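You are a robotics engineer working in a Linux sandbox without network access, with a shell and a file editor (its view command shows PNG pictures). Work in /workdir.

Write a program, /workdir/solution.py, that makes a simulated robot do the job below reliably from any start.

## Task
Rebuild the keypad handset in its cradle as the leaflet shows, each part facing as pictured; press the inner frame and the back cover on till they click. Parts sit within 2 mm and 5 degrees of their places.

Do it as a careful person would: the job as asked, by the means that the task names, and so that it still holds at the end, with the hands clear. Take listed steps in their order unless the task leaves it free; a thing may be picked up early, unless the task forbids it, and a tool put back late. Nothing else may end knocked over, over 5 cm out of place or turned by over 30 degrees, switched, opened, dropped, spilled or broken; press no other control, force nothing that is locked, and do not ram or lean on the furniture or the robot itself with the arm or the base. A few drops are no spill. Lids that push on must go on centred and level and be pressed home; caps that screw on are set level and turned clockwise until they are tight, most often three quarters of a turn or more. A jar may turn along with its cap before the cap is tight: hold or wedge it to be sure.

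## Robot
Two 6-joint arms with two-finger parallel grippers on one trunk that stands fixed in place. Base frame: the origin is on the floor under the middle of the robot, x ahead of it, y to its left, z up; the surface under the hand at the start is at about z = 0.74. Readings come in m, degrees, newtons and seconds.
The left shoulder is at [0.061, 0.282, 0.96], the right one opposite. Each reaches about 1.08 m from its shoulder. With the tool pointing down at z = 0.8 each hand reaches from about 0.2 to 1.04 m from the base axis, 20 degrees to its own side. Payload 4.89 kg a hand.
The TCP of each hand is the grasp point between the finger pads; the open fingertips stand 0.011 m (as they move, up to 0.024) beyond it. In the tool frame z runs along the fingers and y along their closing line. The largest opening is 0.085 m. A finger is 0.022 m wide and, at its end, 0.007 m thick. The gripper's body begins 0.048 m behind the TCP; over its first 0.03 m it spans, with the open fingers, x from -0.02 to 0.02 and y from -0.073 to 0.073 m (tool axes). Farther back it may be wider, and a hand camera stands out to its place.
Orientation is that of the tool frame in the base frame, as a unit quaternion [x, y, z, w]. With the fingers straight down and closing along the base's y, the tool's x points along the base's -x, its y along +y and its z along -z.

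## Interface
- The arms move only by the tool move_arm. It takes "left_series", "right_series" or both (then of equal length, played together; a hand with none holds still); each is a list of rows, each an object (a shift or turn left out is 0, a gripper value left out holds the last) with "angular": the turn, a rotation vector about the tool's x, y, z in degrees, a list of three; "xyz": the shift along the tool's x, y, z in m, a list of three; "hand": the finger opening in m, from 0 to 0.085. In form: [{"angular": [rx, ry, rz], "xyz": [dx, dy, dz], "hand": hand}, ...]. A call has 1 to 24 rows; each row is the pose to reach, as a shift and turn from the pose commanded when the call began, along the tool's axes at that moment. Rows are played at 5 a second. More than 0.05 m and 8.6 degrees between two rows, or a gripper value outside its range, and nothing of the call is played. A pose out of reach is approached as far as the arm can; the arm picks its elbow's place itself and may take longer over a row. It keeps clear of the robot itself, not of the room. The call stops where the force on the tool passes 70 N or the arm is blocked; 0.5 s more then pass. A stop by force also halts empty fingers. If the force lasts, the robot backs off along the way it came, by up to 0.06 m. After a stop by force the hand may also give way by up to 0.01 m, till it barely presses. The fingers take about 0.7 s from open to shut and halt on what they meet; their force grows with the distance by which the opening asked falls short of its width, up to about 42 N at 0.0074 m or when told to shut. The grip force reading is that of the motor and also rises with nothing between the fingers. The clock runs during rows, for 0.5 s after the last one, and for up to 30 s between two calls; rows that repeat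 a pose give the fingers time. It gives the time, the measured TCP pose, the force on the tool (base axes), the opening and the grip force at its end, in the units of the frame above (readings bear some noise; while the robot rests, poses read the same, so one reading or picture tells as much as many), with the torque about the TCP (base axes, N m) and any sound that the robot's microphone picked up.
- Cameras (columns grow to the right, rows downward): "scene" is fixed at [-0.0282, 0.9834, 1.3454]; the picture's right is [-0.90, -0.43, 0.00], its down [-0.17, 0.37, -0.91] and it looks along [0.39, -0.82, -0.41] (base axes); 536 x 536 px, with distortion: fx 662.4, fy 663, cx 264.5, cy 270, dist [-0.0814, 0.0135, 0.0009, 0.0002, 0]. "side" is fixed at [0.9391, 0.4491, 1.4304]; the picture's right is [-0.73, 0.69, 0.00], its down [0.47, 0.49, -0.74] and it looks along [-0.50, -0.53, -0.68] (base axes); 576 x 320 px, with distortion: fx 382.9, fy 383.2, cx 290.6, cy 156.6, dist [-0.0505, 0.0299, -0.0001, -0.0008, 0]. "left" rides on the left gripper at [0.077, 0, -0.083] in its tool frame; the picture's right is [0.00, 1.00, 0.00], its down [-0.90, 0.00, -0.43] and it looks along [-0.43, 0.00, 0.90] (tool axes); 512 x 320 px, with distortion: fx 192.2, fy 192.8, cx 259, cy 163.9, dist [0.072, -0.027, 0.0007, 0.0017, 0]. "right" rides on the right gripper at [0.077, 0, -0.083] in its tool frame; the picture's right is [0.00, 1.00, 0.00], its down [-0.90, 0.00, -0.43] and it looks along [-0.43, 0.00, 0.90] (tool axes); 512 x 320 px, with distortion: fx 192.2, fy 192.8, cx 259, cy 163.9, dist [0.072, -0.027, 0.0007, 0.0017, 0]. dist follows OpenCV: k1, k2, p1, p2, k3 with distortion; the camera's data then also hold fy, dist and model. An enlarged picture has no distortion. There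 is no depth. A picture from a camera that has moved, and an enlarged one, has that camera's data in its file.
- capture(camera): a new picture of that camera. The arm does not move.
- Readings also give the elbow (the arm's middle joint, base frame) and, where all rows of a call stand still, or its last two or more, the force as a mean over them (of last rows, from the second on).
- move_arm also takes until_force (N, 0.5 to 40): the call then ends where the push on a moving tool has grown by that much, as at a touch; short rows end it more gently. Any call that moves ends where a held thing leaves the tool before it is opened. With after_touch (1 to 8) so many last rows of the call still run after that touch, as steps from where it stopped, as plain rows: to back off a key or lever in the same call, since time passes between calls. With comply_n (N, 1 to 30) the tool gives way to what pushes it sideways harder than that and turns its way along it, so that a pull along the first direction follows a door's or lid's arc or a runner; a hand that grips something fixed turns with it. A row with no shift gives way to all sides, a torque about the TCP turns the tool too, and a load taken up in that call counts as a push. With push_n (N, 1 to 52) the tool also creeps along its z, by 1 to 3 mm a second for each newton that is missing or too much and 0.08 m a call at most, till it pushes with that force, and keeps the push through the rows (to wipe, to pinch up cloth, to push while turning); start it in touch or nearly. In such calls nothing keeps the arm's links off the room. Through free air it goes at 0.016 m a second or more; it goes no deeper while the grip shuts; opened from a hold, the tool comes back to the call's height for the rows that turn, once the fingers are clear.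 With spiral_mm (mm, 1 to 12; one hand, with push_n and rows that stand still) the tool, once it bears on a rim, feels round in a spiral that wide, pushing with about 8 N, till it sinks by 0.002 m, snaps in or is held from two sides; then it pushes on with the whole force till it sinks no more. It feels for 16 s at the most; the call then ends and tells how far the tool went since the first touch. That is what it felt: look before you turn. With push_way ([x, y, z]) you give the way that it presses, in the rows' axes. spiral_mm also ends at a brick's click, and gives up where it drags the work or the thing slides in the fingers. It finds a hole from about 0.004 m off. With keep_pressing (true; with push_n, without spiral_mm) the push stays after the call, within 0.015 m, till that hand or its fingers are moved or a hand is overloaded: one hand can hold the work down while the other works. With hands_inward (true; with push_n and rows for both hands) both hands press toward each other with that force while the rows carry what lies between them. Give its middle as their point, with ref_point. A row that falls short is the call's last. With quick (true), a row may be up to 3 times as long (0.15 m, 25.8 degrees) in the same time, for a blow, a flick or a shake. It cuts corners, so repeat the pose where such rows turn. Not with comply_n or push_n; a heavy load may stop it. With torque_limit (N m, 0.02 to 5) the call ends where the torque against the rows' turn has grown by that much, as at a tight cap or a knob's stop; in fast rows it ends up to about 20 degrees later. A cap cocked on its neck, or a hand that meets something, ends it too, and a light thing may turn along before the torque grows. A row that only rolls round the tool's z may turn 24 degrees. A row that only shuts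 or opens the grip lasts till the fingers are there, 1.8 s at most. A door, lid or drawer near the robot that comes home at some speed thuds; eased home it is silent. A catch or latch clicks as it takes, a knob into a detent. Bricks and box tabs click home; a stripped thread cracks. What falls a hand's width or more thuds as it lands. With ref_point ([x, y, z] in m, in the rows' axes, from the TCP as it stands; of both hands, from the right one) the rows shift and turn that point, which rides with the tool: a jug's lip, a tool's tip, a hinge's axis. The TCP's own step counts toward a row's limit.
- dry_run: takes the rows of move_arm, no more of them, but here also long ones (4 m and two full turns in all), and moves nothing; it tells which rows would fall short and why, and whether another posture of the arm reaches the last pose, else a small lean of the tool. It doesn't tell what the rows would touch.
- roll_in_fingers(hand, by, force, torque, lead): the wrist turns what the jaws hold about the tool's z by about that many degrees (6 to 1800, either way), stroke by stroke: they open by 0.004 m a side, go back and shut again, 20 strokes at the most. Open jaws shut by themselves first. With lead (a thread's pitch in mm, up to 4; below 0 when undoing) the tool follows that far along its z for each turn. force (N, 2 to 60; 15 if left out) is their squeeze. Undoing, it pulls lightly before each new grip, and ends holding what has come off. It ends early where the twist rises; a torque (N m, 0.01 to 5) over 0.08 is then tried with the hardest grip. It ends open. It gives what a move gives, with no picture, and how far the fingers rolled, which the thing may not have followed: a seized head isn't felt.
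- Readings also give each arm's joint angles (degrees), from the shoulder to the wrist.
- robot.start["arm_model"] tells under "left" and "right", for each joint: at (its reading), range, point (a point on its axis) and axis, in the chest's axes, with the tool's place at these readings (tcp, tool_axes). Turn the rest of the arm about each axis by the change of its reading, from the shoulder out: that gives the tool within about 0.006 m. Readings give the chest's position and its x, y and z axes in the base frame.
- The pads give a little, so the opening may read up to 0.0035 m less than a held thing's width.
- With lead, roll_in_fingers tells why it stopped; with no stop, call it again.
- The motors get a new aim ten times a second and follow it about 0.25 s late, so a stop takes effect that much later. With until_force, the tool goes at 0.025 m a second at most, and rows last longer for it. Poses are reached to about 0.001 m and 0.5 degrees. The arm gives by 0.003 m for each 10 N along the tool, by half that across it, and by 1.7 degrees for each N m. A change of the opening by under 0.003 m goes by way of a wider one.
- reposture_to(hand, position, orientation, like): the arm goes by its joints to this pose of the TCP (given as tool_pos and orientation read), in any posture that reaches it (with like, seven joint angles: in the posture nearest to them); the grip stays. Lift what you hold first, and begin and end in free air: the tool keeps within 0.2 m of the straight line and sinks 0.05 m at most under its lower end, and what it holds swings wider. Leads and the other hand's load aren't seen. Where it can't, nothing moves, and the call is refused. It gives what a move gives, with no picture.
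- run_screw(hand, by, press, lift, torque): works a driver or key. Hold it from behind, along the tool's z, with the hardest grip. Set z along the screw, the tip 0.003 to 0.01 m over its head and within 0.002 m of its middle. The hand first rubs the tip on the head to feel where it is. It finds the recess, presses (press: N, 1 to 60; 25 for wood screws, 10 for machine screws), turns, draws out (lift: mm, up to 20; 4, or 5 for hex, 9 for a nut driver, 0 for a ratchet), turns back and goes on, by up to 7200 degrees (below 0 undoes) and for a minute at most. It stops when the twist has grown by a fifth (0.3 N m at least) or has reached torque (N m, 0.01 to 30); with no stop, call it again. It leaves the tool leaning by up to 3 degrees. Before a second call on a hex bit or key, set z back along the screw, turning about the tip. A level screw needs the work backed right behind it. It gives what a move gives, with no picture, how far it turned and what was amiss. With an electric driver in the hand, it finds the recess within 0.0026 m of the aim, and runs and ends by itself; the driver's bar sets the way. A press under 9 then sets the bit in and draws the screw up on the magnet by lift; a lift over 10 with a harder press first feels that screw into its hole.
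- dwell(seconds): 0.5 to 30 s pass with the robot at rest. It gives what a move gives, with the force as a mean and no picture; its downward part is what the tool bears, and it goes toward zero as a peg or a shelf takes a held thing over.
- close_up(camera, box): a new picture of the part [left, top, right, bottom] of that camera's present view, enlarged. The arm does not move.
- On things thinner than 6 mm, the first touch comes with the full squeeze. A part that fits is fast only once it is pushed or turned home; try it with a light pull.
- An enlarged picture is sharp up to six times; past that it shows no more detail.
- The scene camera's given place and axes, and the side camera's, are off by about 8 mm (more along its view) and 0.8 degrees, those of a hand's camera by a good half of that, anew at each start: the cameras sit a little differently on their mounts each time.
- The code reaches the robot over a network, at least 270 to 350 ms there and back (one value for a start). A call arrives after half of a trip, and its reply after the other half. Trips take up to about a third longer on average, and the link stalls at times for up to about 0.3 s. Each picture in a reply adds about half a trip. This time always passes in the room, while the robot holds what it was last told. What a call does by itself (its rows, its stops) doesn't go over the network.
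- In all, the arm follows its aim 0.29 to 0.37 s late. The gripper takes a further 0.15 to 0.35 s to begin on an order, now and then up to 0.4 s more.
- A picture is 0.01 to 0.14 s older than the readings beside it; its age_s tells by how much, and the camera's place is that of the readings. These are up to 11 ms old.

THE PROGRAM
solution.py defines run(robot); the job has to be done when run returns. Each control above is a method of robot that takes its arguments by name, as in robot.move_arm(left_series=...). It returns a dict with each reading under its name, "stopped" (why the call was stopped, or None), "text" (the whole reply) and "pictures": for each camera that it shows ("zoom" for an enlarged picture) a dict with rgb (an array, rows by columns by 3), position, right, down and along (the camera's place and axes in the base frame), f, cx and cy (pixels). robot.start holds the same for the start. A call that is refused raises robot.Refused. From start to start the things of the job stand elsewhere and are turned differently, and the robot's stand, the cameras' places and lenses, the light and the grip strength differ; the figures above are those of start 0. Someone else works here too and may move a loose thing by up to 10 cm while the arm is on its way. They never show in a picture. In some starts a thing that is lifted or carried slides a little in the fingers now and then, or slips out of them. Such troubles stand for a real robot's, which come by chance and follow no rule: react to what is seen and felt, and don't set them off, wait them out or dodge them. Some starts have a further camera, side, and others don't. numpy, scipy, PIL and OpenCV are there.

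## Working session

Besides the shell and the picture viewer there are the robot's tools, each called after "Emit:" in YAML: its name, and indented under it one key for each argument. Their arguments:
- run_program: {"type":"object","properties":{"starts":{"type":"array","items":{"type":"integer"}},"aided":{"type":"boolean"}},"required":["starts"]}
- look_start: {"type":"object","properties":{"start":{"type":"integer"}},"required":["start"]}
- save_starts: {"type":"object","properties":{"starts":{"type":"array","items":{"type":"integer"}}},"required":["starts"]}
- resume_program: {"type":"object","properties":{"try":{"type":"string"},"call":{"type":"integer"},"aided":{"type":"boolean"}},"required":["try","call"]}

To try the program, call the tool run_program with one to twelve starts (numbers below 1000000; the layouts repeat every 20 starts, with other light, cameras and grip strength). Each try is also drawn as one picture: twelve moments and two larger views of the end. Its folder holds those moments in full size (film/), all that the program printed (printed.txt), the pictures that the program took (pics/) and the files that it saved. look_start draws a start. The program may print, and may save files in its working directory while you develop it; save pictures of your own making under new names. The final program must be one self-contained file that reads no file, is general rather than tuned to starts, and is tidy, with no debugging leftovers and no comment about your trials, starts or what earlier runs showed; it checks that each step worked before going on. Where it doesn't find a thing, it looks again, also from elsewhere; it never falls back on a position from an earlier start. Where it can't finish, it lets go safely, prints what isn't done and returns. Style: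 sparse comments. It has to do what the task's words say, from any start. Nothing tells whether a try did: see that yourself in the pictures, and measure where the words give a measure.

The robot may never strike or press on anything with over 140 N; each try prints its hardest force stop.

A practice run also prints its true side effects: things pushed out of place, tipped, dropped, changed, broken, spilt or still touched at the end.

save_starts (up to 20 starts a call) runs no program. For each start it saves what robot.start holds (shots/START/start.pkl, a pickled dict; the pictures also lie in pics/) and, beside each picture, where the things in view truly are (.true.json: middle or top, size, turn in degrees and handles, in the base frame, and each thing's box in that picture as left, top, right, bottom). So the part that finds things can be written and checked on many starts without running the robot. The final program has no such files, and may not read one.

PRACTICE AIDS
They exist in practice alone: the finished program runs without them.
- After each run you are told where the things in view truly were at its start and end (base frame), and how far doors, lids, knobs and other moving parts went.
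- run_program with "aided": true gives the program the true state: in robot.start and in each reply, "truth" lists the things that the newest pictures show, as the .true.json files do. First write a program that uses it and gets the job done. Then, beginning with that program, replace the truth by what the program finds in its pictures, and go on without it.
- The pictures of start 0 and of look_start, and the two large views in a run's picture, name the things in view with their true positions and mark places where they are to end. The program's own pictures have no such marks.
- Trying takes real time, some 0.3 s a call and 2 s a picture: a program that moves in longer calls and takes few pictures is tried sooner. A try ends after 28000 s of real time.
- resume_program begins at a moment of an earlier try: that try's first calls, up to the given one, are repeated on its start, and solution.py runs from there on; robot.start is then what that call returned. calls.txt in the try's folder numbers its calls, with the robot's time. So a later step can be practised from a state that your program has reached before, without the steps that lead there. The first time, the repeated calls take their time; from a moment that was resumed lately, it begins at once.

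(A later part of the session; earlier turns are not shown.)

```bash
cd /workdir; cat dev/arm.py; cat dev/job.py; cat dev/debug.py; cat dev/ov.py; cat dev/mont.py
```

```text
# ---------------------------------------------------------------- the arms
# A hand's frame lies at its TCP, with z up and x ahead when the fingers point down and close along y.

FLIP = np.diag([-1.0, 1.0, -1.0])
CAMERA_MOUNT = Pose((-76.85, 0, 82.7), pose(ry=-25.47).R @ np.array([[0, 1, 0], [1, 0, 0], [0, 0, -1]]))


class Trouble(Exception):
    pass


def reach(opening):
    """How far the fingertips stand beyond the TCP."""
    return np.sqrt(57.0 ** 2 - ((opening - 12.3) / 2) ** 2) - 32.9


def given_eye(picture):
    axes = np.array([picture['right'], picture['down'], picture['along']]).T
    return Pose(1000 * np.array(picture['position']), Rotation.from_matrix(axes).as_matrix())


class Arm:
    def __init__(self, robot, side):
        self.robot, self.side = robot, side
        self.sign = 1 if side == 'left' else -1
        self.lens = robot.start['pictures'][side]
        self.mount = CAMERA_MOUNT
        self.offsets = []
        self.clicks = 0
        self.base = 1000 * np.array(robot.start['arm_model'][side]['point'][0][:2])
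        self.read(robot.start)

    def read(self, reply):
        turn = Rotation.from_quat(reply[self.side + '_orientation']).as_matrix()
        self.at = Pose(1000 * np.array(reply[self.side + '_tool_pos']), turn @ FLIP)
        self.opening = 1000 * reply[self.side + '_opening']
        self.force = np.array(reply[self.side + '_wrist_force'])
        self.stopped = reply['stopped']
        self.clicks += 'click' in reply['text'].lower()

    def play(self, steps, opening=None, **options):
        rows = [{'xyz': (FLIP @ s[:3] / 1000).tolist(), 'angular': (FLIP @ s[3:]).tolist()} for s in steps]
        if opening is not None:
            for row in rows:
                row['hand'] = float(np.clip(opening, 0, 85)) / 1000
        self.read(self.robot.move_arm(**{self.side + '_series': rows}, **options))

    def heading(self, p):
        x, y = p[:2] - self.base
        return np.degrees(np.arctan2(y, x) + self.sign * np.arcsin(min(1.0, 127 / np.hypot(x, y))))

    def wrist(self, place):
        return wrap(place.yaw - self.heading(place.p))

    def go(self, goal, opening=None, step=35.0, rest=2, **options):
        """Straight to goal, turning the way that the wrist allows. False if the arm was stopped."""
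        while True:
            spin = self.wrist(goal) - self.wrist(self.at) + self.heading(goal.p) - self.heading(self.at.p)
            legs = int(max(abs(spin) / 150, norm(goal.p - self.at.p) / step / 20)) + 1
            end = goal
            if legs > 1:
                end = Pose(self.at.p + (goal.p - self.at.p) / legs, pose(rz=spin / legs).R @ self.at.R)
            change = self.at.inv() * end
            change = np.r_[change.p, change.turn]
            count = min(24 - rest, int(max(norm(change[:3]) / step, norm(change[3:]) / 8)) + 1)
            self.play([change * min(i / count, 1) for i in range(1, count + rest + 1)], opening, **options)
            if self.stopped or legs == 1:
                return not self.stopped

    def travel(self, goal, floor, opening=None):
        """To goal, by a way that keeps the TCP above floor."""
        if norm((goal.p - self.at.p)[:2]) > 6 or abs(wrap(goal.yaw - self.at.yaw)) > 10:
            if self.at.p[2] < floor - 2:
                self.go(Pose((*self.at.p[:2], floor), self.at.R), rest=0)
            if goal.p[2] < floor - 2:
                self.go(Pose((*goal.p[:2], floor), goal.R), opening, rest=0)
        if not self.go(goal, opening) or norm(goal.p - self.at.p) > 10:
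            raise Trouble(f'the {self.side} arm did not reach its pose')

    def settle(self, goal, lateral=0.4, vertical=0.6, tries=5):
        """Small compliant steps, until the reading is that near goal. False if the hand met something."""
        asked, rests = np.zeros(3), []
        for _ in range(tries):
            change = self.at.inv() * goal
            askew = np.abs(change.turn).max() > 0.42
            if norm(change.p[:2]) <= lateral and abs(change.p[2]) <= vertical and not askew:
                break
            rests.append(self.at.p - asked)
            shift = goal.p - np.mean(rests[-3:], 0) - asked
            asked = asked + shift
            move = np.r_[self.at.R.T @ shift, change.turn * askew]
            count = int(max(norm(shift) / 4, norm(change.turn) / 4)) + 1
            steps = [move * i / count for i in range(1, count + 1)]
            # The arm moves in steps of about 1 mm, so a short move is made by way of a longer one.
            detour = [move + (0, 0, 2.5, 0, 0, 0)] * (norm(shift) < 1.5)
            self.play(detour + steps, comply_n=8, until_force=6)
            if self.stopped:
                return False
        return True

    def push(self, force, rows=10):
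        self.play([np.zeros(6)] * rows, push_n=force)

    def touch(self, force=2.0, deepest=-np.inf):
        """Creeps down until the hand bears on something."""
        for _ in range(12):
            before = self.at.p[2]
            self.push(force, 5)
            if (self.force[2] > force / 2 and before - self.at.p[2] < 0.4) or self.at.p[2] < deepest:
                break

    def grip(self, opening):
        self.play([np.zeros(6)] * 2, opening)

    def look(self, points=None, margin=8):
        """A picture from this hand, enlarged on the given points."""
        if points is None:
            picture = self.robot.capture(camera=self.side)['pictures'][self.side]
        else:
            uv = View(self.lens, self.at * self.mount).project(points)
            size = np.array(self.lens['rgb'].shape[1::-1])
            low, high = np.clip(uv.min(0) - margin, 0, size), np.clip(uv.max(0) + margin, 0, size)
            half = size / 2 * np.clip(((high - low) / size).max(), 1 / 6, 0.95)
            middle = np.clip((low + high) / 2, half, size - half)
            area = [int(round(v)) for v in (*(middle - half), *(middle + half))]
            picture = self.robot.close_up(camera=self.side, box=area)['pictures']['zoom']
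        hand = given_eye(picture) * CAMERA_MOUNT.inv()
        self.offsets.append(self.at.p - hand.p)
        hand.p = hand.p + np.median(self.offsets, 0)
        if norm(hand.p - self.at.p) < 0.6:
            hand.p = (hand.p + self.at.p) / 2
        self.at = hand
        view = View(picture, hand * self.mount)
        view.hand = hand
        return view

    def look_at(self, part, place, margin=8):
        corners = box(0, 0, *part.size[:2])
        return self.look(place(np.c_[corners, np.full(8, part.face)]), margin)


# ---------------------------------------------------------------- the job

TABLE = 740.0
MAT_TOP, STAND_TOP = -14.0, -7.0


class Step:
    """Where a part goes on its carrier, and how it is held on the way."""

    def __init__(self, part, side, carrier, seat, tip, rim, across=False, along=0.0, stop=0.0):
        self.part, self.side, self.carrier, self.seat = part, side, carrier, seat
        self.tip, self.rim, self.along, self.stop = tip, rim, along, stop
        self.turn = 90 if across else 0
        self.width = part.size[0 if across else 1]


STEPS = [
    Step(EARPIECE, 'left', SHELL, pose(48.5, 0, 2), tip=-0.5, rim=1.6, across=True, stop=2.6),
    Step(DISPLAY, 'left', SHELL, pose(19.6, 0, 2), tip=-0.4, rim=1.6),
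    Step(KEYPAD, 'left', SHELL, pose(-25.9, 0, 2), tip=-0.4, rim=1.6),
    Step(BOARD, 'left', SHELL, pose(0, 0, 5.3), tip=-2.2, rim=4.2),
    Step(MOTOR, 'left', BOARD, pose(33.25, 0, 1.2), tip=0.1, rim=1.5, stop=1.4),
    Step(CAMERA, 'left', BOARD, pose(47.7, 0, 1.2), tip=1.3, rim=1.5, along=2.8),
    Step(FRAME, 'right', BOARD, pose(0, 0, 1.2), tip=-1.0, rim=7.0),
    Step(SIM, 'right', FRAME, pose(-4.35, 0, 1), tip=-2.3, rim=1.0, stop=3.3),
    Step(SPEAKER, 'right', FRAME, pose(-43, 0, 1), tip=0.5, rim=1.5, stop=5.0),
    Step(BATTERY, 'right', FRAME, pose(-4.3, 0, 2), tip=1.5, rim=4.5),
    Step(COVER, 'right', FRAME, pose(0, 0, -4.5), tip=5.0, rim=12.5),
]


def level(place):
    return pose(*place.p, rz=place.yaw)


class Job:
    def __init__(self, robot):
        self.robot = robot
        self.arms = {side: Arm(robot, side) for side in ('left', 'right')}
        self.places = {}

    def mat_middle(self):
        x, y = np.meshgrid(np.arange(200, 900, 10.0), np.arange(-600, 600, 10.0), indexing='ij')
        grid = np.stack([x, y, np.full_like(x, TABLE + 8)], -1)
        votes = np.zeros(x.shape)
        for picture in self.robot.start['pictures'].values():
            colours, inside = View(picture, given_eye(picture)).sample(grid)
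            tone = tones(colours)
            votes += inside & (tone[..., 1] < -0.2) & (tone[..., 2] < -0.05)
        green = cv2.morphologyEx((votes > 0).astype(np.uint8), cv2.MORPH_CLOSE, np.ones((9, 9)))
        green = cv2.morphologyEx(green, cv2.MORPH_OPEN, np.ones((7, 7)))
        count, labels, stats, _ = cv2.connectedComponentsWithStats(green)
        if count < 2:
            return None
        return grid[labels == 1 + stats[1:, 4].argmax()].mean(0)

    def park(self, arm):
        goal = pose(470, self.middle[1] + arm.sign * 380, TABLE + 280)
        arm.travel(goal, TABLE + 150)

    def survey(self, arm, x, y, half=(130, 170)):
        arm.travel(pose(x + 10, y, TABLE + 220), TABLE + 150, opening=85)
        corners = box(x, y, 2 * half[0], 2 * half[1])
        return arm.look(np.c_[corners, np.full(8, TABLE + 15)], 0)

    def calibrate(self, arm, guess):
        """Finds the camera's true mount from views of the front shell and a touch of its floor."""
        views = []
        for x, y, z, yaw in ((55, 0, 75, 0), (-10, 0, 50, 0), (30, 45 * arm.sign, 60, 0), (0, -60 * arm.sign, 55, -90 * arm.sign),
                             (0, 5 * arm.sign, 45, -90 * arm.sign), (0, 30 * arm.sign, 55, 80 * arm.sign)):
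            arm.travel(guess * pose(x, y, z, rz=yaw), guess.p[2] + 45)
            views.append(arm.look(guess(np.c_[box(-3, 0, 88, 36), np.full(8, 2)]), 10))
            if len(views) == 1:
                guess = match(SHELL, views[0], guess.moved(z=2), (25, 25), np.arange(-8, 9, 2), scale=2)[0][1]
                guess = level(fit(SHELL, guess, views, FLAT)[0])
        own = []
        for view in views:
            place = match(SHELL, view, guess.moved(z=2), (20, 20), np.arange(-3, 4, 1.5), scale=2)[0][1]
            place = fit(SHELL, place, [view], FLAT, 3.0)[0]
            own.append(fit(SHELL, place, [view], FREE)[0])
        x = np.zeros(10)
        edges = [find_edges(SHELL, place, view, 0.5) for place, view in zip(own, views)]

        def errors(x, floor=None):
            mount, shell = CAMERA_MOUNT * pose(*x[:6]), guess * pose(*x[6:9], rz=x[9])
            off = np.concatenate([misfit(v, e, shell, v.hand * mount) for v, e in zip(views, edges)])
            return np.r_[off, x[:6] / 50, 100 * (mount.p[2] - CAMERA_MOUNT.p[2] if floor is None else shell.p[2] + 2 - floor)]

        x = least_squares(errors, x).x
        shell = guess * pose(*x[6:9], rz=x[9])
        note('calib', x, shell.p, np.std(errors(x)), [len(e[0]) for e in edges])
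        arm.travel(shell * pose(19.5, 0, 2 + reach(0) + 20), shell.p[2] + 45, opening=0)
        if arm.go(shell * pose(19.5, 0, 2 + reach(0) - 20), step=2.1, rest=0, until_force=2, comply_n=8):
            raise Trouble('the front shell was not felt where it was seen')
        arm.touch(3)
        floor = arm.at.p[2] - reach(0)
        arm.go(arm.at.moved(z=20), rest=0)
        x = least_squares(errors, x, args=(floor,)).x
        arm.mount = CAMERA_MOUNT * pose(*x[:6])
        self.places[SHELL] = guess * pose(*x[6:9], rz=x[9])
        note('calib', x, self.places[SHELL].p, np.std(errors(x, floor)), floor, np.median(arm.offsets, 0), np.std(arm.offsets, 0))

    def inspect(self, arm, part, guess, yaw=0.0):
        hand = pose(*guess.p[:2], max(guess.p[2] + 45 + 0.35 * part.radius, self.cruise), rz=yaw) * pose(45, 0, 0)
        arm.travel(hand, self.cruise, opening=70)
        view = arm.look_at(part, guess, 14)
        plane = level(guess).moved(z=part.face)
        likeness, place = match(part, view, plane, (12, 12), np.arange(-12, 13, 3))[0]
        place, score = fit(part, place, [view], FLAT if part.radius > 25 else LEVEL)
        note('inspect', part.name, likeness, place.p, place.turn, score)
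        return place, view

    def pick(self, arm, step, place, first):
        part = step.part
        turn = min(step.turn + np.array([0, -180]), key=lambda t: abs(wrap(place.yaw + t + 10 * arm.sign)))
        hold = pose(step.along, 0, step.tip + reach(step.width), rz=turn)
        arm.travel((place * hold).moved(z=part.size[2] + 8), self.cruise, opening=step.width + 8)
        view = arm.look_at(part, place)
        free, score = fit(part, place, [first, view], FREE if part.radius > 20 else FLAT)
        note('before', part.name, free.p, free.turn, score)
        if part is COVER:
            place = free
        else:
            place = level(Pose((*free.p[:2], self.places[SHELL].p[2] + STAND_TOP + 0.25), free.R))
            place, score = fit(part, place, [first, view])
        if part.period == 0:
            place = pose(*place.p)
        note('before', part.name, place.p, place.turn, score)
        ok = arm.settle(place * hold, 0.7, 0.45)
        arm.grip(step.width - 3)
        held = arm.at.inv() * place
        note('gripped', ok, arm.opening, (held * hold).p, (held * hold).turn)
        arm.go(Pose((*arm.at.p[:2], self.cruise), arm.at.R), step=10)
        return self.in_hand(arm, step, Pose(held.p * (1, 0, 1), hold.inv().R))

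    def in_hand(self, arm, step, held):
        view = arm.look_at(step.part, arm.at * held)
        place, score = fit(step.part, view.hand * held, [view])
        free, score2 = fit(step.part, place, [view], FREE)
        new = view.hand.inv() * place
        note('in hand', (held.inv() * new).p, (held.inv() * new).turn, score, 'free', (place.inv() * free).p, (place.inv() * free).turn, score2, arm.opening)
        return view.hand.inv() * free if step.part.radius > 50 else new

    def put(self, arm, step, held):
        part = step.part
        seat = self.places[step.carrier] * step.seat
        top = max(step.rim, step.stop)
        arm.travel((seat * held.inv()).moved(z=top + 8), self.cruise)
        held = self.in_hand(arm, step, held)
        goal = seat * held.inv()
        ok = arm.settle(goal.moved(z=top + 1.5), 0.4, 0.8)
        note('hover', ok, arm.at.p - goal.p)
        arm.touch(2.5)
        note('down', arm.at.p - goal.p, arm.force, arm.clicks)
        arm.look_at(part, seat)
        arm.grip(step.width + 3)
        arm.settle(arm.at.moved(z=12), tries=1)
        arm.look_at(part, seat)
        place, _ = self.inspect(arm, part, seat)
        note('RESULT', part.name, (seat.inv() * place).p, (seat.inv() * place).turn)
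        self.places[part] = level(Pose((*place.p[:2], seat.p[2]), place.R))

    def press(self, arm, step, spot, height):
        place = self.places[step.part]
        arm.travel(place * pose(spot, 0, height + reach(0) + 12), self.cruise, opening=0)
        arm.settle(place * pose(spot, 0, height + reach(0) + 3), 0.7, 1)
        arm.touch(3)
        for force in (6, 10, 15, 20, 25, 30, 40, 50):
            before = arm.clicks
            arm.push(force, 8)
            note('press', force, arm.force, arm.at.p[2] - reach(0) - height - place.p[2], arm.clicks)
            if arm.clicks > before:
                break
        arm.go(arm.at.moved(z=15), step=5)
        self.inspect(arm, step.part, place)

    def run(self):
        left, right = self.arms['left'], self.arms['right']
        self.middle = self.mat_middle()
        note('middle', self.middle)
        self.park(right)
        view = self.survey(left, *self.middle[:2], (110, 150))
        likeness, shell = match(SHELL, view, pose(*self.middle[:2], TABLE + 24), (100, 140))[0]
        note('shell', likeness, shell.p, shell.yaw)
        self.calibrate(left, shell)
        self.park(left)
        self.calibrate(right, self.places[SHELL])
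        self.park(right)
        shell = self.places[SHELL]
        self.cruise = shell.p[2] + 52
        side = None
        for step in STEPS:
            arm = self.arms[step.side]
            if side != step.side:
                if side:
                    self.park(self.arms[side])
                side = step.side
                centre = shell((0, arm.sign * 210, 0))
                overview = self.survey(arm, *centre[:2], (140, 210))
            rest = MAT_TOP if step.part is COVER else STAND_TOP
            found = match(step.part, overview, pose(*centre[:2], shell.p[2] + rest + step.part.face), (120, 170), count=3)
            note('----', step.part.name, [(round(a, 2), b.p, round(b.yaw)) for a, b in found])
            guess = found[0][1]
            if step.part.period < 360:
                guess = pose(*guess.p, rz=wrap(guess.yaw, step.part.period or 0.01))
            place, view = self.inspect(arm, step.part, guess)
            held = self.pick(arm, step, place, view)
            self.put(arm, step, held)
            if step.part is FRAME:
                self.press(arm, step, -4.35, 1.0)
            if step.part is COVER:
                self.press(arm, step, 0, 14.0)
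        self.park(right)


def run(robot):
    Job(robot).run()


import pickle as _pickle, traceback as _tb
np.set_printoptions(precision=2, suppress=True, linewidth=250)
_LOG = open('log.txt', 'w')
_N = [0, 0.0]
_VIEWS = []

def _fmt(a):
    if isinstance(a, (float, np.floating)): return f'{a:.2f}'
    if isinstance(a, Pose): return f'<{a.p} {a.turn}>'
    if isinstance(a, (list, tuple)): return '(' + ' '.join(_fmt(b) for b in a) + ')'
    return str(a)

def note(*a):
    print(f'[{_N[0]} v{len(_VIEWS) - 1} {_N[1]:.0f}s]', *[_fmt(b) for b in a], file=_LOG, flush=True)

class _Spy:
    def __init__(self, robot):
        self._r, self.start, self.Refused = robot, robot.start, robot.Refused
        self._f = open('trace.txt', 'w')
    def __getattr__(self, name):
        def call(**kw):
            rep = getattr(self._r, name)(**kw)
            _N[0] += 1
            _N[1] = rep.get('time') or _N[1]
            if name == 'move_arm':
                side = 'left' if 'left_series' in kw else 'right'
                rows = kw[side + '_series']
                extra = [l for l in rep['text'].splitlines() if not l.startswith(('time', 'left_', 'right_', 'chest', 'left joints', 'right joints'))]
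                print(_N[0], _N[1], side, len(rows), np.array(rows[-1]['xyz']) * 1000, np.array(rows[-1]['angular']), rows[-1].get('hand'), {k: v for k, v in kw.items() if 'series' not in k}, '->', np.array(rep[side + '_tool_pos']) * 1000, rep[side + '_wrist_force'], rep[side + '_opening'], rep[side + '_finger_force'], extra, file=self._f, flush=True)
                if extra and not (len(extra) == 1 and 'changed by as much' in extra[0]): note('   >>', extra)
            else:
                print(_N[0], name, kw, file=self._f, flush=True)
            return rep
        return call

_look = Arm.look
def _look2(self, *a, **k):
    v = _look(self, *a, **k)
    cv2.imwrite(f'v{len(_VIEWS):03d}.png', v.rgb[::-1, ::-1, ::-1].astype(np.uint8))
    _VIEWS.append(dict(f=v.f, centre=v.centre, dist=v.dist, eye=(v.eye.p, v.eye.R), hand=(v.hand.p, v.hand.R), side=self.side, opening=self.opening, offset=self.offsets[-1]))
    _pickle.dump(_VIEWS, open('views.pkl', 'wb'))
    return v
Arm.look = _look2

_run = run
def run(robot):
    try:
        _run(_Spy(robot))
    except Exception:
        note(_tb.format_exc())
        raise
import sys, pickle, numpy as np, cv2
exec(open('/workdir/dev/vision.py').read())
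np.set_printoptions(precision=2, suppress=True, linewidth=200)
def load(run, i):
    d = pickle.load(open(f'{run}/views.pkl', 'rb'))[i]
    rgb = cv2.imread(f'{run}/v{i:03d}.png')[::-1, ::-1, ::-1]
    v = View(dict(rgb=rgb, f=d['f'][0], fy=d['f'][1], cx=d['centre'][0], cy=d['centre'][1], dist=d['dist']), Pose(*d['eye']))
    v.hand = Pose(*d['hand'])
    return v
def overlay(part, place, v, k=3, span=0.6):
    img = cv2.resize(v.rgb.astype(np.uint8), None, fx=k, fy=k, interpolation=cv2.INTER_CUBIC)
    e = find_edges(part, place, v, span)
    pts = v.project(place(part.edges_from(place.inv()(v.eye.p))[0]))
    ok = np.zeros(len(pts), bool); ok[e[4]] = np.abs(misfit(v, e, place)) < 0.25
    for p, good, hit in zip(pts, ok, e[4]):
        cv2.circle(img, tuple(int(round((c + 0.5) * k - 0.5)) for c in p), 1, (0, 255, 0) if good else (255, 255, 0) if hit else (255, 0, 0), -1)
    return img[::-1, ::-1, ::-1]
def sheet(imgs, cols, out='/tmp/m.png'):
    while len(imgs) % cols: imgs.append(np.zeros_like(imgs[0]))
    cv2.imwrite(out, np.vstack([np.hstack(imgs[i:i + cols]) for i in range(0, len(imgs), cols)]))
import sys
from PIL import Image, ImageDraw
def mont(files, out, cols=3, scale=1.0, rot=False, label=True):
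    ims=[Image.open(f).convert('RGB') for f in files]
    if rot: ims=[i.rotate(180) for i in ims]
    w=int(max(i.width for i in ims)*scale); h=int(max(i.height for i in ims)*scale)
    W=Image.new('RGB',(cols*w,((len(ims)+cols-1)//cols)*h))
    for k,i in enumerate(ims):
        i=i.resize((int(i.width*scale),int(i.height*scale)),Image.BICUBIC)
        if label: ImageDraw.Draw(i).text((2,2),files[k].split('/')[-1][:-4],fill=(255,255,0))
        W.paste(i,((k%cols)*w,(k//cols)*h))
    W.save(out)
if __name__=='__main__':
    mont(sys.argv[5:],sys.argv[1],int(sys.argv[2]),float(sys.argv[3]),bool(int(sys.argv[4])))
```

```bash
cd /workdir; ls runs; ls runs/015_start1 | head -30; cat runs/015_start1/log.txt; cat runs/015_start1/printed.txt | head -50
```

```text
002_start1
003_start1
004_start1
005_start0
006_start0
007_start0
008_start0
009_start1
010_start1
011_start1
012_start1
013_start1
014_start1
015_start1
calls.txt
film
film.png
log.txt
pics
printed.txt
solution.py
trace.txt
v000.png
v001.png
v002.png
v003.png
v004.png
v005.png
v006.png
v007.png
v008.png
v009.png
v010.png
v011.png
v012.png
v013.png
v014.png
v015.png
v016.png
v017.png
v018.png
v019.png
v020.png
v021.png
[0 v-1 0s] middle [410.94  45.68 748.  ]
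[3 v0 5s] shell 0.76 [414.27  49.02 762.  ] 0.00
[16 v6 29s] calib [-1.71 -1.84 -0.88  0.29  0.38  0.07 -2.86 -0.61  0.06  0.07] [412.69  49.8  749.99] 0.08 (760 760 760 760 760 760)
[20 v6 39s] calib [ -1.63   3.38 -11.85   0.29   0.34   0.09  -2.88  -0.64  12.2    0.04] [412.67  49.77 762.13] 0.07 764.13 [ 0.76 -1.09  0.56] [0.16 0.28 0.12]
[35 v12 68s] calib [ 5.4  -2.99 -1.43 -0.41  0.65  0.11 -2.08  7.08  0.16  0.2 ] [412.77  49.89 759.62] 0.12 (760 760 760 760 760 760)
[39 v12 80s] calib [ 5.41 -2.01 -3.52 -0.42  0.65  0.11 -2.08  7.09  2.47  0.2 ] [412.77  49.89 761.93] 0.12 763.93 [-0.68 -0.05 -0.01] [0.18 0.23 0.21]
[43 v13 88s] ---- earpiece ((0.73 [488.25 215.09 754.93] 0) (0.40 [362.25 294.29 754.93] 150) (0.34 [443.05 159.49 754.93] 0))
[45 v14 92s] inspect earpiece 0.90 [488.11 214.91 754.93] [ 0.    0.   -0.09] 1.00
[48 v15 98s] before earpiece [487.91 214.92 755.52] [ 0.    0.   -0.03] 1.00
[48 v15 98s] before earpiece [487.87 214.85 755.18] [-0.    0.    0.15] 0.99
[52 v15 104s] gripped True 8.00 [ 0.25 -0.73 -0.06] [-0.08 -0.24  0.15]
[54 v16 107s] in hand [-0.04 -0.01  0.  ] [-0.    0.    0.01] 1.00 free [-0.   -0.12 -0.15] [-0.45  0.06 -0.01] 1.00 8.00
[57 v17 111s] in hand [0.02 0.01 0.  ] [-0.    0.    0.03] 1.00 free [-0.   -0.08 -0.09] [-0.46  0.06 -0.01] 1.00 8.00
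[58 v17 113s] hover True [0.01 0.23 4.15]
[60 v17 117s] down [0.21 0.43 2.05] [-1.3  0.1  3.6] 0
[67 v20 126s] inspect earpiece 0.53 [461.45  50.19 763.93] [0.   0.   0.69] 1.00
[67 v20 126s] RESULT earpiece [ 0.19  0.28 -0.  ] [0.   0.   0.66]
[67 v20 126s] ---- display ((0.94 [463.58 145.01 754.93] 0) (0.29 [432.78 146.19 754.93] 176) (0.24 [364.09 141.45 754.93] 120))
[69 v21 130s] inspect display 0.94 [462.83 145.   755.21] [0.   0.   0.06] 1.00
[72 v22 134s] before display [462.75 145.02 755.82] [0.24 0.63 0.08] 1.00
[72 v22 134s] before display [462.92 145.02 755.18] [0.   0.   0.04] 0.82
[74 v22 138s] gripped True 36.10 [ 0.12  0.12 -0.16] [ 0.   0.  -0.3]
[76 v23 140s] in hand [ 0.17 -0.03  0.  ] [ 0.   -0.   -0.16] 0.87 free [-0.22  0.    0.32] [0.11 0.14 0.04] 0.86 36.10
[79 v24 144s] in hand [-0.03 -0.    0.  ] [0.   0.   0.02] 0.90 free [-0.24  0.01  0.35] [0.16 0.31 0.04] 0.88 36.10
[81 v24 147s] hover True [0.   0.16 3.35]
[84 v24 153s] down [0.4  0.06 0.35] [ 0.  -0.4  3.3] 0
[91 v27 162s] inspect display 0.84 [432.6   49.24 764.24] [0.   0.   0.28] 1.00
[91 v27 162s] RESULT display [ 0.24 -0.66  0.3 ] [0.   0.   0.25]
[91 v27 162s] ---- keypad ((0.91 [363.09 145.43 754.93] 0) (0.36 [466.93 141.89 754.93] -127) (0.16 [409.11 292.93 754.93] 177))
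[93 v28 165s] inspect keypad 0.90 [363.18 144.92 754.72] [-0.  0.  0.] 1.00
[96 v29 169s] before keypad [363.01 144.9  755.4 ] [0.1  0.41 0.02] 1.00
[96 v29 169s] before keypad [363.12 144.9  755.18] [ 0.    0.   -0.01] 1.00
[99 v29 175s] gripped True 38.20 [ 0.32 -0.1  -0.18] [ 0.    0.   -0.35]
[101 v30 177s] in hand [ 0.17 -0.03  0.  ] [ 0.  -0.  -0.1] 1.00 free [-0.08  0.    0.12] [ 0.16 -0.03  0.05] 1.00 38.20
[104 v31 181s] in hand [-0.  0.  0.] [ 0. -0. -0.] 1.00 free [-0.08  0.    0.12] [ 0.16 -0.03  0.05] 1.00 38.20
[106 v31 184s] hover True [ 0.02 -0.01  3.45]
[108 v31 188s] down [ 0.02 -0.01  0.25] [-0.7 -0.5  2.6] 0
[115 v34 196s] inspect keypad 0.75 [386.87  49.9  763.73] [-0.    0.    0.08] 1.00
[115 v34 196s] RESULT keypad [ 0.01  0.02 -0.2 ] [-0.    0.    0.05]
[115 v34 196s] ---- main board ((0.87 [412.65 294.89 754.93] 0) (0.57 [365.98 136.56 754.93] 8) (0.55 [472.65 146.56 754.93] 96))
[117 v35 201s] inspect main board 0.85 [412.73 294.97 755.33] [ 0.   -0.    0.02] 0.99
[120 v36 205s] before main board [412.7  294.89 755.41] [ 0.09 -0.34  0.02] 0.99
[120 v36 205s] before main board [412.76 294.92 755.18] [ 0.   -0.    0.06] 0.90
[124 v36 212s] gripped True 43.90 [-0.14 -0.08  0.23] [0.23 0.23 0.29]
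[126 v37 215s] in hand [ 0.09 -0.08  0.  ] [ 0.   -0.    0.09] 0.99 free [-0.13  0.01  0.24] [ 0.38 -0.05  0.01] 1.00 43.90
[129 v38 219s] in hand [ 0.    0.01 -0.  ] [ 0.  0. -0.] 1.00 free [ 0. -0.  0.] [ 0.01  0.02 -0.  ] 1.00 43.90
[134 v38 227s] hover True [-0.13  0.31  5.49]
[137 v38 233s] down [ 0.17  0.41 -0.01] [-0.8  0.1  3. ] 0
[144 v41 241s] inspect main board 0.76 [413.07  50.29 767.45] [ 0.   -0.    0.28] 0.99
[144 v41 241s] RESULT main board [0.31 0.4  0.22] [ 0.   -0.    0.25]
[144 v41 241s] ---- vibration motor ((0.91 [338.25 215.09 754.93] 0) (0.73 [378.25 132.29 754.93] 0) (0.13 [386.25 366.69 754.93] 0))
[146 v42 244s] inspect vibration motor 0.96 [337.98 214.95 754.93] [-0.  0. -0.] 1.00
[149 v43 249s] before vibration motor [337.88 214.91 755.58] [-0.  0. -0.] 1.00
[149 v43 249s] before vibration motor [338.04 214.92 755.18] [0. 0. 0.] 1.00
[151 v43 253s] gripped True 12.00 [ 0.44 -0.28 -0.02] [-0.46  0.11  0.11]
[153 v44 255s] in hand [ 0.07 -0.03 -0.  ] [ 0.  0. -0.] 0.94 free [ 0.86  0.03 -1.25] [ 0.04 -0.03 -0.  ] 0.96 12.00
[156 v45 259s] in hand [ 0.    0.01 -0.  ] [-0.  0. -0.] 1.00 free [ 0.96  0.02 -1.38] [ 0.01 -0.2   0.  ] 1.00 12.00
[157 v45 262s] hover True [ 0.05 -0.07  2.25]
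[159 v45 266s] down [0.85 0.13 0.95] [-0.5 -0.2  2.3] 0
[166 v48 274s] inspect vibration motor 0.90 [446.44  49.69 768.43] [0.   0.   0.28] 1.00
[166 v48 274s] RESULT vibration motor [ 0.11 -0.77 -0.  ] [ 0.  0. -0.]
[166 v48 274s] ---- camera ((0.67 [399.85 282.69 754.93] 0) (0.64 [413.45 214.69 754.93] 15) (0.19 [486.65 219.09 754.93] 15))
[168 v49 278s] inspect camera -0.51 [388.02 287.63 754.93] [-0.    0.    0.18] 0.15
[171 v50 282s] before camera [388.02 289.01 754.91] [-0.    0.    0.27] 0.15
[171 v50 282s] before camera [387.96 290.25 755.18] [-0.   -0.   -0.02] 0.14
[174 v50 288s] gripped True 7.20 [-0.04  0.45  0.47] [ 0.23  0.23 -0.25]
[176 v51 290s] in hand [-0.65 -0.69  0.  ] [ 0.   -0.   -3.38] 0.17 free [-6.95 -0.07 11.49] [-5.7  -1.14  0.15] 0.32 7.20
[179 v52 295s] in hand [ 0.22 -0.    0.  ] [-0.   -0.   -0.03] 0.20 free [-9.11 -0.09 15.25] [-4.95 -0.55  0.25] 0.40 7.20
[181 v52 298s] hover True [0.11 0.05 2.86]
[183 v52 302s] down [0.41 0.05 0.36] [-1.7 -0.1  2.5] 0
[190 v55 311s] inspect camera 0.21 [472.99  50.56 768.43] [-0.    0.   -3.53] 0.21
[190 v55 311s] RESULT camera [12.21 -0.02  0.  ] [-0.   0.  -3.8]
[194 v56 320s] ---- inner frame ((0.68 [412.88 -45.11 754.93] 0) (0.44 [381.22 -43.44 754.93] 180) (0.35 [446.22 -45.11 754.93] 0))
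[196 v57 324s] inspect inner frame 0.68 [412.96 -45.23 755.12] [-0.   -0.    0.04] 0.97
[199 v58 328s] before inner frame [412.95 -45.27 755.3 ] [-0.18  0.05  0.02] 0.98
[199 v58 328s] before inner frame [413.01 -45.27 755.18] [-0.   -0.    0.03] 0.97
[201 v58 333s] gripped True 45.90 [ 0.4  -0.47  0.14] [ 0.23 -0.23 -0.31]
[203 v59 335s] in hand [-0.07  0.03  0.  ] [ 0. -0.  0.] 0.76 free [ 0.39 -0.03 -0.51] [ 0.31 -0.48 -0.1 ] 0.78 45.90
[206 v60 339s] in hand [-0.05 -0.    0.  ] [-0.   -0.    0.02] 0.86 free [-0.16  0.01  0.22] [-0.01  0.13 -0.01] 0.88 45.90
[207 v60 341s] hover True [-0.1  -0.09  8.16]
[210 v60 347s] down [-0.2  -0.09  0.76] [ 0.4 -0.9  2.3] 0
[217 v63 355s] inspect inner frame 0.31 [413.09  50.06 769.86] [-0.   -0.   -0.11] 0.95
[217 v63 355s] RESULT inner frame [ 0.02 -0.23  1.43] [-0.   -0.   -0.39]
[222 v63 364s]    >> (heard: snap)
[224 v63 369s] press 6 [-1.5 -1.2  5.4] -0.00 0
[225 v63 372s] press 10 [-1.8 -2.5 10. ] -0.10 0
[226 v63 374s] press 15 [-2.2 -2.5 14.7] 0.10 0
[227 v63 377s] press 20 [-4.  -3.4 19.4] -0.00 0
[228 v63 380s] press 25 [-2.6 -3.4 26.3] -0.10 0
[229 v63 382s] press 30 [-3.3 -4.3 30.2] -0.20 0
[230 v63 385s] press 40 [-6.1 -6.9 38.6] -0.60 0
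[231 v63 387s] press 50 [-7.4 -7.9 48.5] -0.70 0
[235 v64 392s] inspect inner frame 0.28 [430.26  50.4  765.62] [-0.    0.   -2.21] 0.13
[235 v64 392s] ---- SIM card ((0.78 [ 427.46 -120.63  754.93] -3) (0.22 [ 324.81 -110.91  754.93] 69) (0.18 [ 322.99 -127.31  754.93] 151))
[237 v65 397s] inspect SIM card 0.84 [ 428.29 -119.97  754.93] [ 0.   -0.   -0.03] 1.00
[240 v66 401s] before SIM card [ 428.25 -119.88  755.03] [ 0.   -0.   -0.29] 0.98
[240 v66 401s] before SIM card [ 428.17 -119.9   755.18] [ 0.   -0.   -0.04] 0.93
[242 v66 405s] gripped True 15.00 [-0.23 -0.2   0.17] [-0.    0.23  0.08]
[244 v67 407s] in hand [0.45 0.07 0.  ] [-0.  -0.  -0.8] 0.52 free [ 1.29 -0.06 -1.9 ] [-1.43 -2.9  -0.26] 0.60 15.00
[247 v68 412s] in hand [-0.06  0.01  0.  ] [ 0.   -0.    0.47] 0.70 free [-1.12 -0.02  1.34] [-0.16 -0.13  0.26] 0.77 15.00
[248 v68 414s] hover True [-0.07  0.02  4.65]
[251 v68 420s] down [-0.17 -0.18  3.65] [ 0.1 -0.4  3.3] 0
[258 v71 428s] inspect SIM card 0.77 [409.34  50.75 769.43] [ 0.   -0.   -0.98] 1.00
[258 v71 428s] RESULT SIM card [0.6  0.68 0.  ] [ 0.   -0.   -0.87]
[258 v71 428s] ---- loudspeaker ((0.64 [ 492.23 -120.95  754.93] 0) (0.34 [ 434.75 -120.95  754.93] 0) (0.34 [408.82 -46.69 754.93] 90))
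[260 v72 432s] inspect loudspeaker 0.93 [ 493.44 -120.01  754.93] [-0.   -0.    0.06] 1.00
[263 v73 436s] before loudspeaker [ 493.5  -119.94  754.72] [-0.   -0.    0.14] 1.00
[263 v73 436s] before loudspeaker [ 493.34 -119.97  755.18] [-0.   -0.    0.24] 1.00
[265 v73 440s] gripped True 20.30 [-0.46  0.03  0.25] [-0.   -0.   -0.22]
[267 v74 442s] in hand [ 0.55  0.06 -0.  ] [-0.    0.   -0.14] 1.00 free [-0.07 -0.01  0.08] [-0.32  0.19 -0.48] 1.00 20.30
[270 v75 447s] in hand [ 0.03 -0.02  0.  ] [-0.  0. -0.] 1.00 free [-0.05 -0.02  0.05] [-0.38  0.09 -0.55] 1.00 20.30
[271 v75 449s] hover True [ 0.23 -0.21  6.85]
[272 v75 451s] down [ 0.43 -0.21  6.75] [0.7 0.1 3.5] 0
[279 v78 460s] inspect loudspeaker 0.78 [371.28  50.88 769.43] [-0. -0.  0.] 1.00
[279 v78 460s] RESULT loudspeaker [1.19 0.74 0.  ] [-0.   -0.    0.11]
[279 v78 460s] ---- battery ((0.69 [ 343.36 -120.75  754.93] 0) (-0.01 [ 319.74 -119.44  754.93] 165) (-0.15 [ 366.97 -122.07  754.93] -4))
[281 v79 463s] inspect battery 0.89 [ 343.34 -119.93  754.9 ] [-0.    0.   -0.05] 1.00
[284 v80 467s] before battery [ 343.2  -119.87  755.51] [-0.1   0.57 -0.16] 0.99
[284 v80 467s] before battery [ 343.33 -119.88  755.18] [-0.    0.   -0.17] 0.98
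[286 v80 471s] gripped True 34.20 [ 0.43  0.02 -0.36] [ 0.   -0.11 -0.62]
[288 v81 474s] in hand [ 0.22  0.04 -0.  ] [-0.    0.   -0.35] 0.98 free [-0.02 -0.01  0.06] [-0.21  0.19 -0.03] 0.98 34.20
[291 v82 478s] in hand [ 0.01  0.01 -0.  ] [-0.  0. -0.] 1.00 free [-0.05 -0.01  0.09] [-0.14  0.21 -0.02] 1.00 34.20
[296 v82 486s] hover True [-0.29  0.08  6.15]
[299 v82 492s] down [0.21 0.58 0.55] [ 0.3 -0.2  3.2] 0
[306 v85 499s] inspect battery 0.83 [409.1   50.28 771.06] [-0.    0.    0.01] 1.00
[306 v85 499s] RESULT battery [0.31 0.21 0.62] [-0.    0.    0.12]
[306 v85 499s] ---- back cover ((0.69 [ 397.88 -233.44  747.93] 96) (-0.06 [ 392.88 -198.44  747.93] 100) (-0.12 [ 402.88 -268.44  747.93] -80))
[308 v86 504s] inspect back cover 0.56 [ 399.99 -233.11  745.05] [ 0.    0.   97.56] 0.67
[311 v87 510s] before back cover [ 399.1  -233.89  747.43] [ 0.31  1.25 97.4 ] 0.59
[311 v87 510s] before back cover [ 399.1  -233.89  747.43] [ 0.31  1.25 97.4 ] 0.59
[313 v87 515s] gripped True 50.00 [ 0.1  -0.04  0.02] [0.03 0.43 0.18]
[315 v88 517s] in hand [ 0.47 -0.09  0.  ] [-0.    0.    0.13] 0.57 free [ 0.02 -0.    0.33] [-0.54 -0.3   0.07] 0.64 50.00
[318 v89 523s] in hand [ 0.03  0.09 -0.  ] [-0.    0.    0.11] 0.64 free [ 0.05 -0.07 -0.14] [-0.34 -0.03 -0.03] 0.68 50.00
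[323 v89 531s] hover True [ 0.65  0.17 13.99]
[328 v89 541s] down [0.85 0.47 0.39] [0.1 0.4 2.7] 0
[330 v90 543s]    >> (heard: snap)
[335 v92 549s] inspect back cover 0.47 [413.39  50.3  763.42] [-0.    0.   -0.04] 0.62
[335 v92 549s] RESULT back cover [ 0.3   0.24 -0.52] [-0.    0.    0.07]
[340 v92 560s] press 6 [ 0.2 -0.2  6.9] -0.10 0
[341 v92 563s] press 10 [ 0.4 -0.4  9.8] -0.20 0
[342 v92 565s] press 15 [-1.3 -1.6 13.6] -0.50 0
[343 v92 568s] press 20 [-7.8 -6.3 38.2] -0.60 0
[344 v92 571s] press 25 [-0.5 -1.3 23.7] -0.40 0
[345 v92 573s] press 30 [-2.4 -2.5 30.1] -0.50 0
[346 v92 576s] press 40 [-4.8 -5.6 39.5] -0.60 0
[347 v92 578s] press 50 [-5.  -7.1 49.7] -0.90 0
[351 v93 584s] inspect back cover 0.46 [413.95  51.05 763.35] [-0.    0.   -0.08] 0.64
```

View /workdir/start0/pics/000_scene.png

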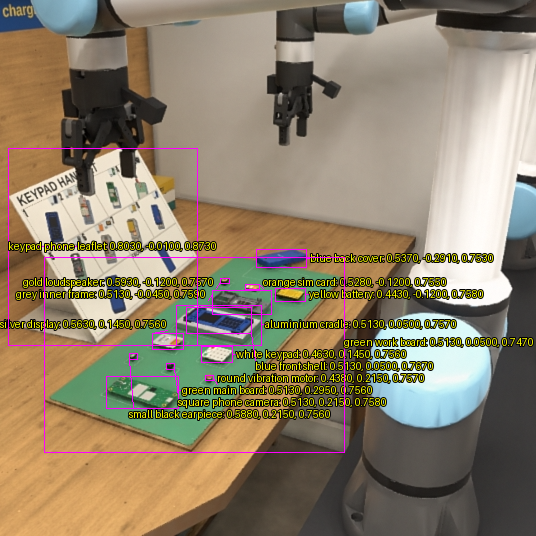

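```bash
cd /workdir; R=runs/015_start1; python3 dev/mont.py /tmp/m.png 3 1.0 0 $R/v013.png $R/v056.png $R/v014.png $R/v015.png $R/v017.png $R/v019.png $R/v020.png $R/v048.png $R/v063.png $R/v078.png $R/v085.png $R/v093.png; python3 -c "
from PIL import Image; print(Image.open('/tmp/m.png').size)"; cat $R/printed.txt; tail -40 $R/trace.txt | cut -c1-260
```

```text
(1536, 1280)
314 517.3 right 7 [  0.07   0.7  -40.63] [0. 0. 0.] None {} -> [ 399.2 -233.7  814. ] [0.1, 0.3, -0.7] 0.05 12.4 []
315 close_up {'camera': 'right', 'box': [109, 111, 383, 282]}
316 521.4 right 13 [-279.7   -49.24   -1.22] [-0.06 -1.08 97.52] None {} -> [412.8  49.4 811.3] [0.6, 0.0, -0.5] 0.05 12.4 []
317 523.0 right 3 [-0.03  0.51  1.33] [-0.43 -0.04 -0.03] None {} -> [413.4  49.7 810.9] [-1.2, 0.6, -0.1] 0.05 12.0 []
318 close_up {'camera': 'right', 'box': [108, 112, 383, 283]}
319 525.0 right 2 [0.62 0.   7.34] [0. 0. 0.] None {'comply_n': 8, 'until_force': 6} -> [412.2  49.9 803.5] [0.5, -0.2, -0.3] 0.05 12.8 []
320 526.4 right 2 [-0.28 -0.08 -0.06] [0. 0. 0.] None {'comply_n': 8, 'until_force': 6} -> [412.2  49.9 803.5] [0.0, 0.7, -0.4] 0.05 12.8 []
321 527.8 right 2 [-0.18 -0.05 -0.04] [0. 0. 0.] None {'comply_n': 8, 'until_force': 6} -> [412.4  49.4 803.3] [-0.1, -0.2, -0.2] 0.05 12.3 []
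322 529.2 right 2 [-0.27  0.07 -0.14] [0. 0. 0.] None {'comply_n': 8, 'until_force': 6} -> [413.3  50.2 804.2] [-0.1, -0.4, -0.4] 0.05 12.2 []
323 530.6 right 2 [ 0.12 -0.13  0.15] [0. 0. 0.] None {'comply_n': 8, 'until_force': 6} -> [413.4  49.9 803.6] [-0.4, -0.2, -0.1] 0.05 12.4 []
324 532.7 right 5 [0. 0. 0.] [0. 0. 0.] None {'push_n': 2.5} -> [413.5  50.  799.5] [-0.1, -0.1, 0.7] 0.05 12.1 []
325 534.6 right 5 [0. 0. 0.] [0. 0. 0.] None {'push_n': 2.5} -> [413.2  50.2 794.4] [0.5, -0.4, 0.4] 0.05 12.3 []
326 536.6 right 5 [0. 0. 0.] [0. 0. 0.] None {'push_n': 2.5} -> [413.6  50.2 790.5] [0.7, 1.2, -0.4] 0.05 12.6 []
327 538.6 right 5 [0. 0. 0.] [0. 0. 0.] None {'push_n': 2.5} -> [413.6  50.2 790. ] [-1.1, -0.2, 2.8] 0.05 12.5 []
328 540.6 right 5 [0. 0. 0.] [0. 0. 0.] None {'push_n': 2.5} -> [413.6  50.2 790. ] [0.1, 0.4, 2.7] 0.05 12.6 []
329 close_up {'camera': 'right', 'box': [107, 110, 383, 282]}
330 543.4 right 2 [0. 0. 0.] [0. 0. 0.] 0.053 {} -> [412.9  49.8 789.3] [1.0, -0.6, 0.7] 0.0534 0.1 ['heard: snap']
331 545.1 right 4 [  0.05   0.17 -12.  ] [0. 0. 0.] None {'comply_n': 8, 'until_force': 6} -> [413.   49.9 801.2] [-0.2, 0.4, 0.8] 0.0534 0.1 []
332 close_up {'camera': 'right', 'box': [116, 106, 376, 269]}
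333 547.0 right 1 [  0.02   0.17 -12.38] [0. 0. 0.] None {} -> [412.6  49.6 814.2] [-0.2, 0.2, -0.1] 0.0534 0.0 []
334 548.8 right 4 [-45.46   0.88 -16.92] [ 0.8  -0.11 -0.23] 0.07 {} -> [459.2  51.  829.8] [-0.2, 0.2, -0.4] 0.0701 0.0 []
335 close_up {'camera': 'right', 'box': [86, 7, 404, 206]}
336 551.9 right 4 [45.67 -0.91 16.22] [ 0.1  -0.2  -0.17] 0.0 {} -> [412.7  49.7 814. ] [-0.3, -0.3, -0.7] 0.0001 26.8 []
337 553.6 right 3 [-0.66  0.65  9.3 ] [0. 0. 0.] None {'comply_n': 8, 'until_force': 6} -> [413.5  50.1 804.7] [-0.3, 0.0, -0.5] 0.0001 26.6 []
338 555.6 right 5 [0. 0. 0.] [0. 0. 0.] None {'push_n': 3} -> [413.4  50.3 801.8] [-0.4, -1.1, 4.1] 0.0001 22.6 []
339 557.6 right 5 [0. 0. 0.] [0. 0. 0.] None {'push_n': 3} -> [413.6  50.5 801.8] [0.2, -0.3, 3.3] 0.0001 22.4 []
340 560.2 right 8 [0. 0. 0.] [0. 0. 0.] None {'push_n': 6} -> [413.5  50.5 801.6] [0.2, -0.2, 6.9] 0.0001 22.4 []
341 562.8 right 8 [0. 0. 0.] [0. 0. 0.] None {'push_n': 10} -> [413.6  50.8 801.5] [0.4, -0.4, 9.8] 0.0001 23.0 []
342 565.4 right 8 [0. 0. 0.] [0. 0. 0.] None {'push_n': 15} -> [414.1  51.1 801.2] [-1.3, -1.6, 13.6] 0.0001 22.5 []
343 568.0 right 8 [0. 0. 0.] [0. 0. 0.] None {'push_n': 20} -> [414.4  51.3 801.1] [-7.8, -6.3, 38.2] 0.0001 22.9 []
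344 570.6 right 8 [0. 0. 0.] [0. 0. 0.] None {'push_n': 25} -> [414.4  51.4 801.3] [-0.5, -1.3, 23.7] 0.0001 22.3 []
345 573.2 right 8 [0. 0. 0.] [0. 0. 0.] None {'push_n': 30} -> [414.5  51.5 801.2] [-2.4, -2.5, 30.1] 0.0001 22.6 []
346 575.8 right 8 [0. 0. 0.] [0. 0. 0.] None {'push_n': 40} -> [414.6  51.6 801.1] [-4.8, -5.6, 39.5] 0.0001 23.2 []
347 578.4 right 8 [0. 0. 0.] [0. 0. 0.] None {'push_n': 50} -> [415.   51.8 800.8] [-5.0, -7.1, 49.7] 0.0001 22.2 []
348 580.5 right 6 [ -0.12  -0.   -15.  ] [0. 0. 0.] None {} -> [415.   51.9 801.1] [1.2, -0.2, 11.1] 0.0001 22.7 []
349 581.8 right 1 [ -0.1   -0.03 -12.83] [0. 0. 0.] None {} -> [413.   50.3 807.1] [0.7, 0.2, -0.9] 0.0001 26.3 []
350 583.6 right 4 [-45.48  -0.33 -23.76] [-0.34  0.23  0.23] 0.07 {} -> [459.2  50.6 830.2] [0.5, -0.2, -0.6] 0.0702 0.0 []
351 close_up {'camera': 'right', 'box': [87, 8, 404, 206]}
352 585.7 right 2 [  0.07   0.13 -59.7 ] [0. 0. 0.] None {} -> [461.7  50.1 890.9] [0.7, 0.1, -0.1] 0.0702 0.1 []
353 589.6 right 14 [ -10.35 -383.84 -130.66] [ 0.23 -0.11 -0.34] None {} -> [ 471.3 -335.5 1020.2] [0.5, -0.5, -0.2] 0.0702 0.1 []
```

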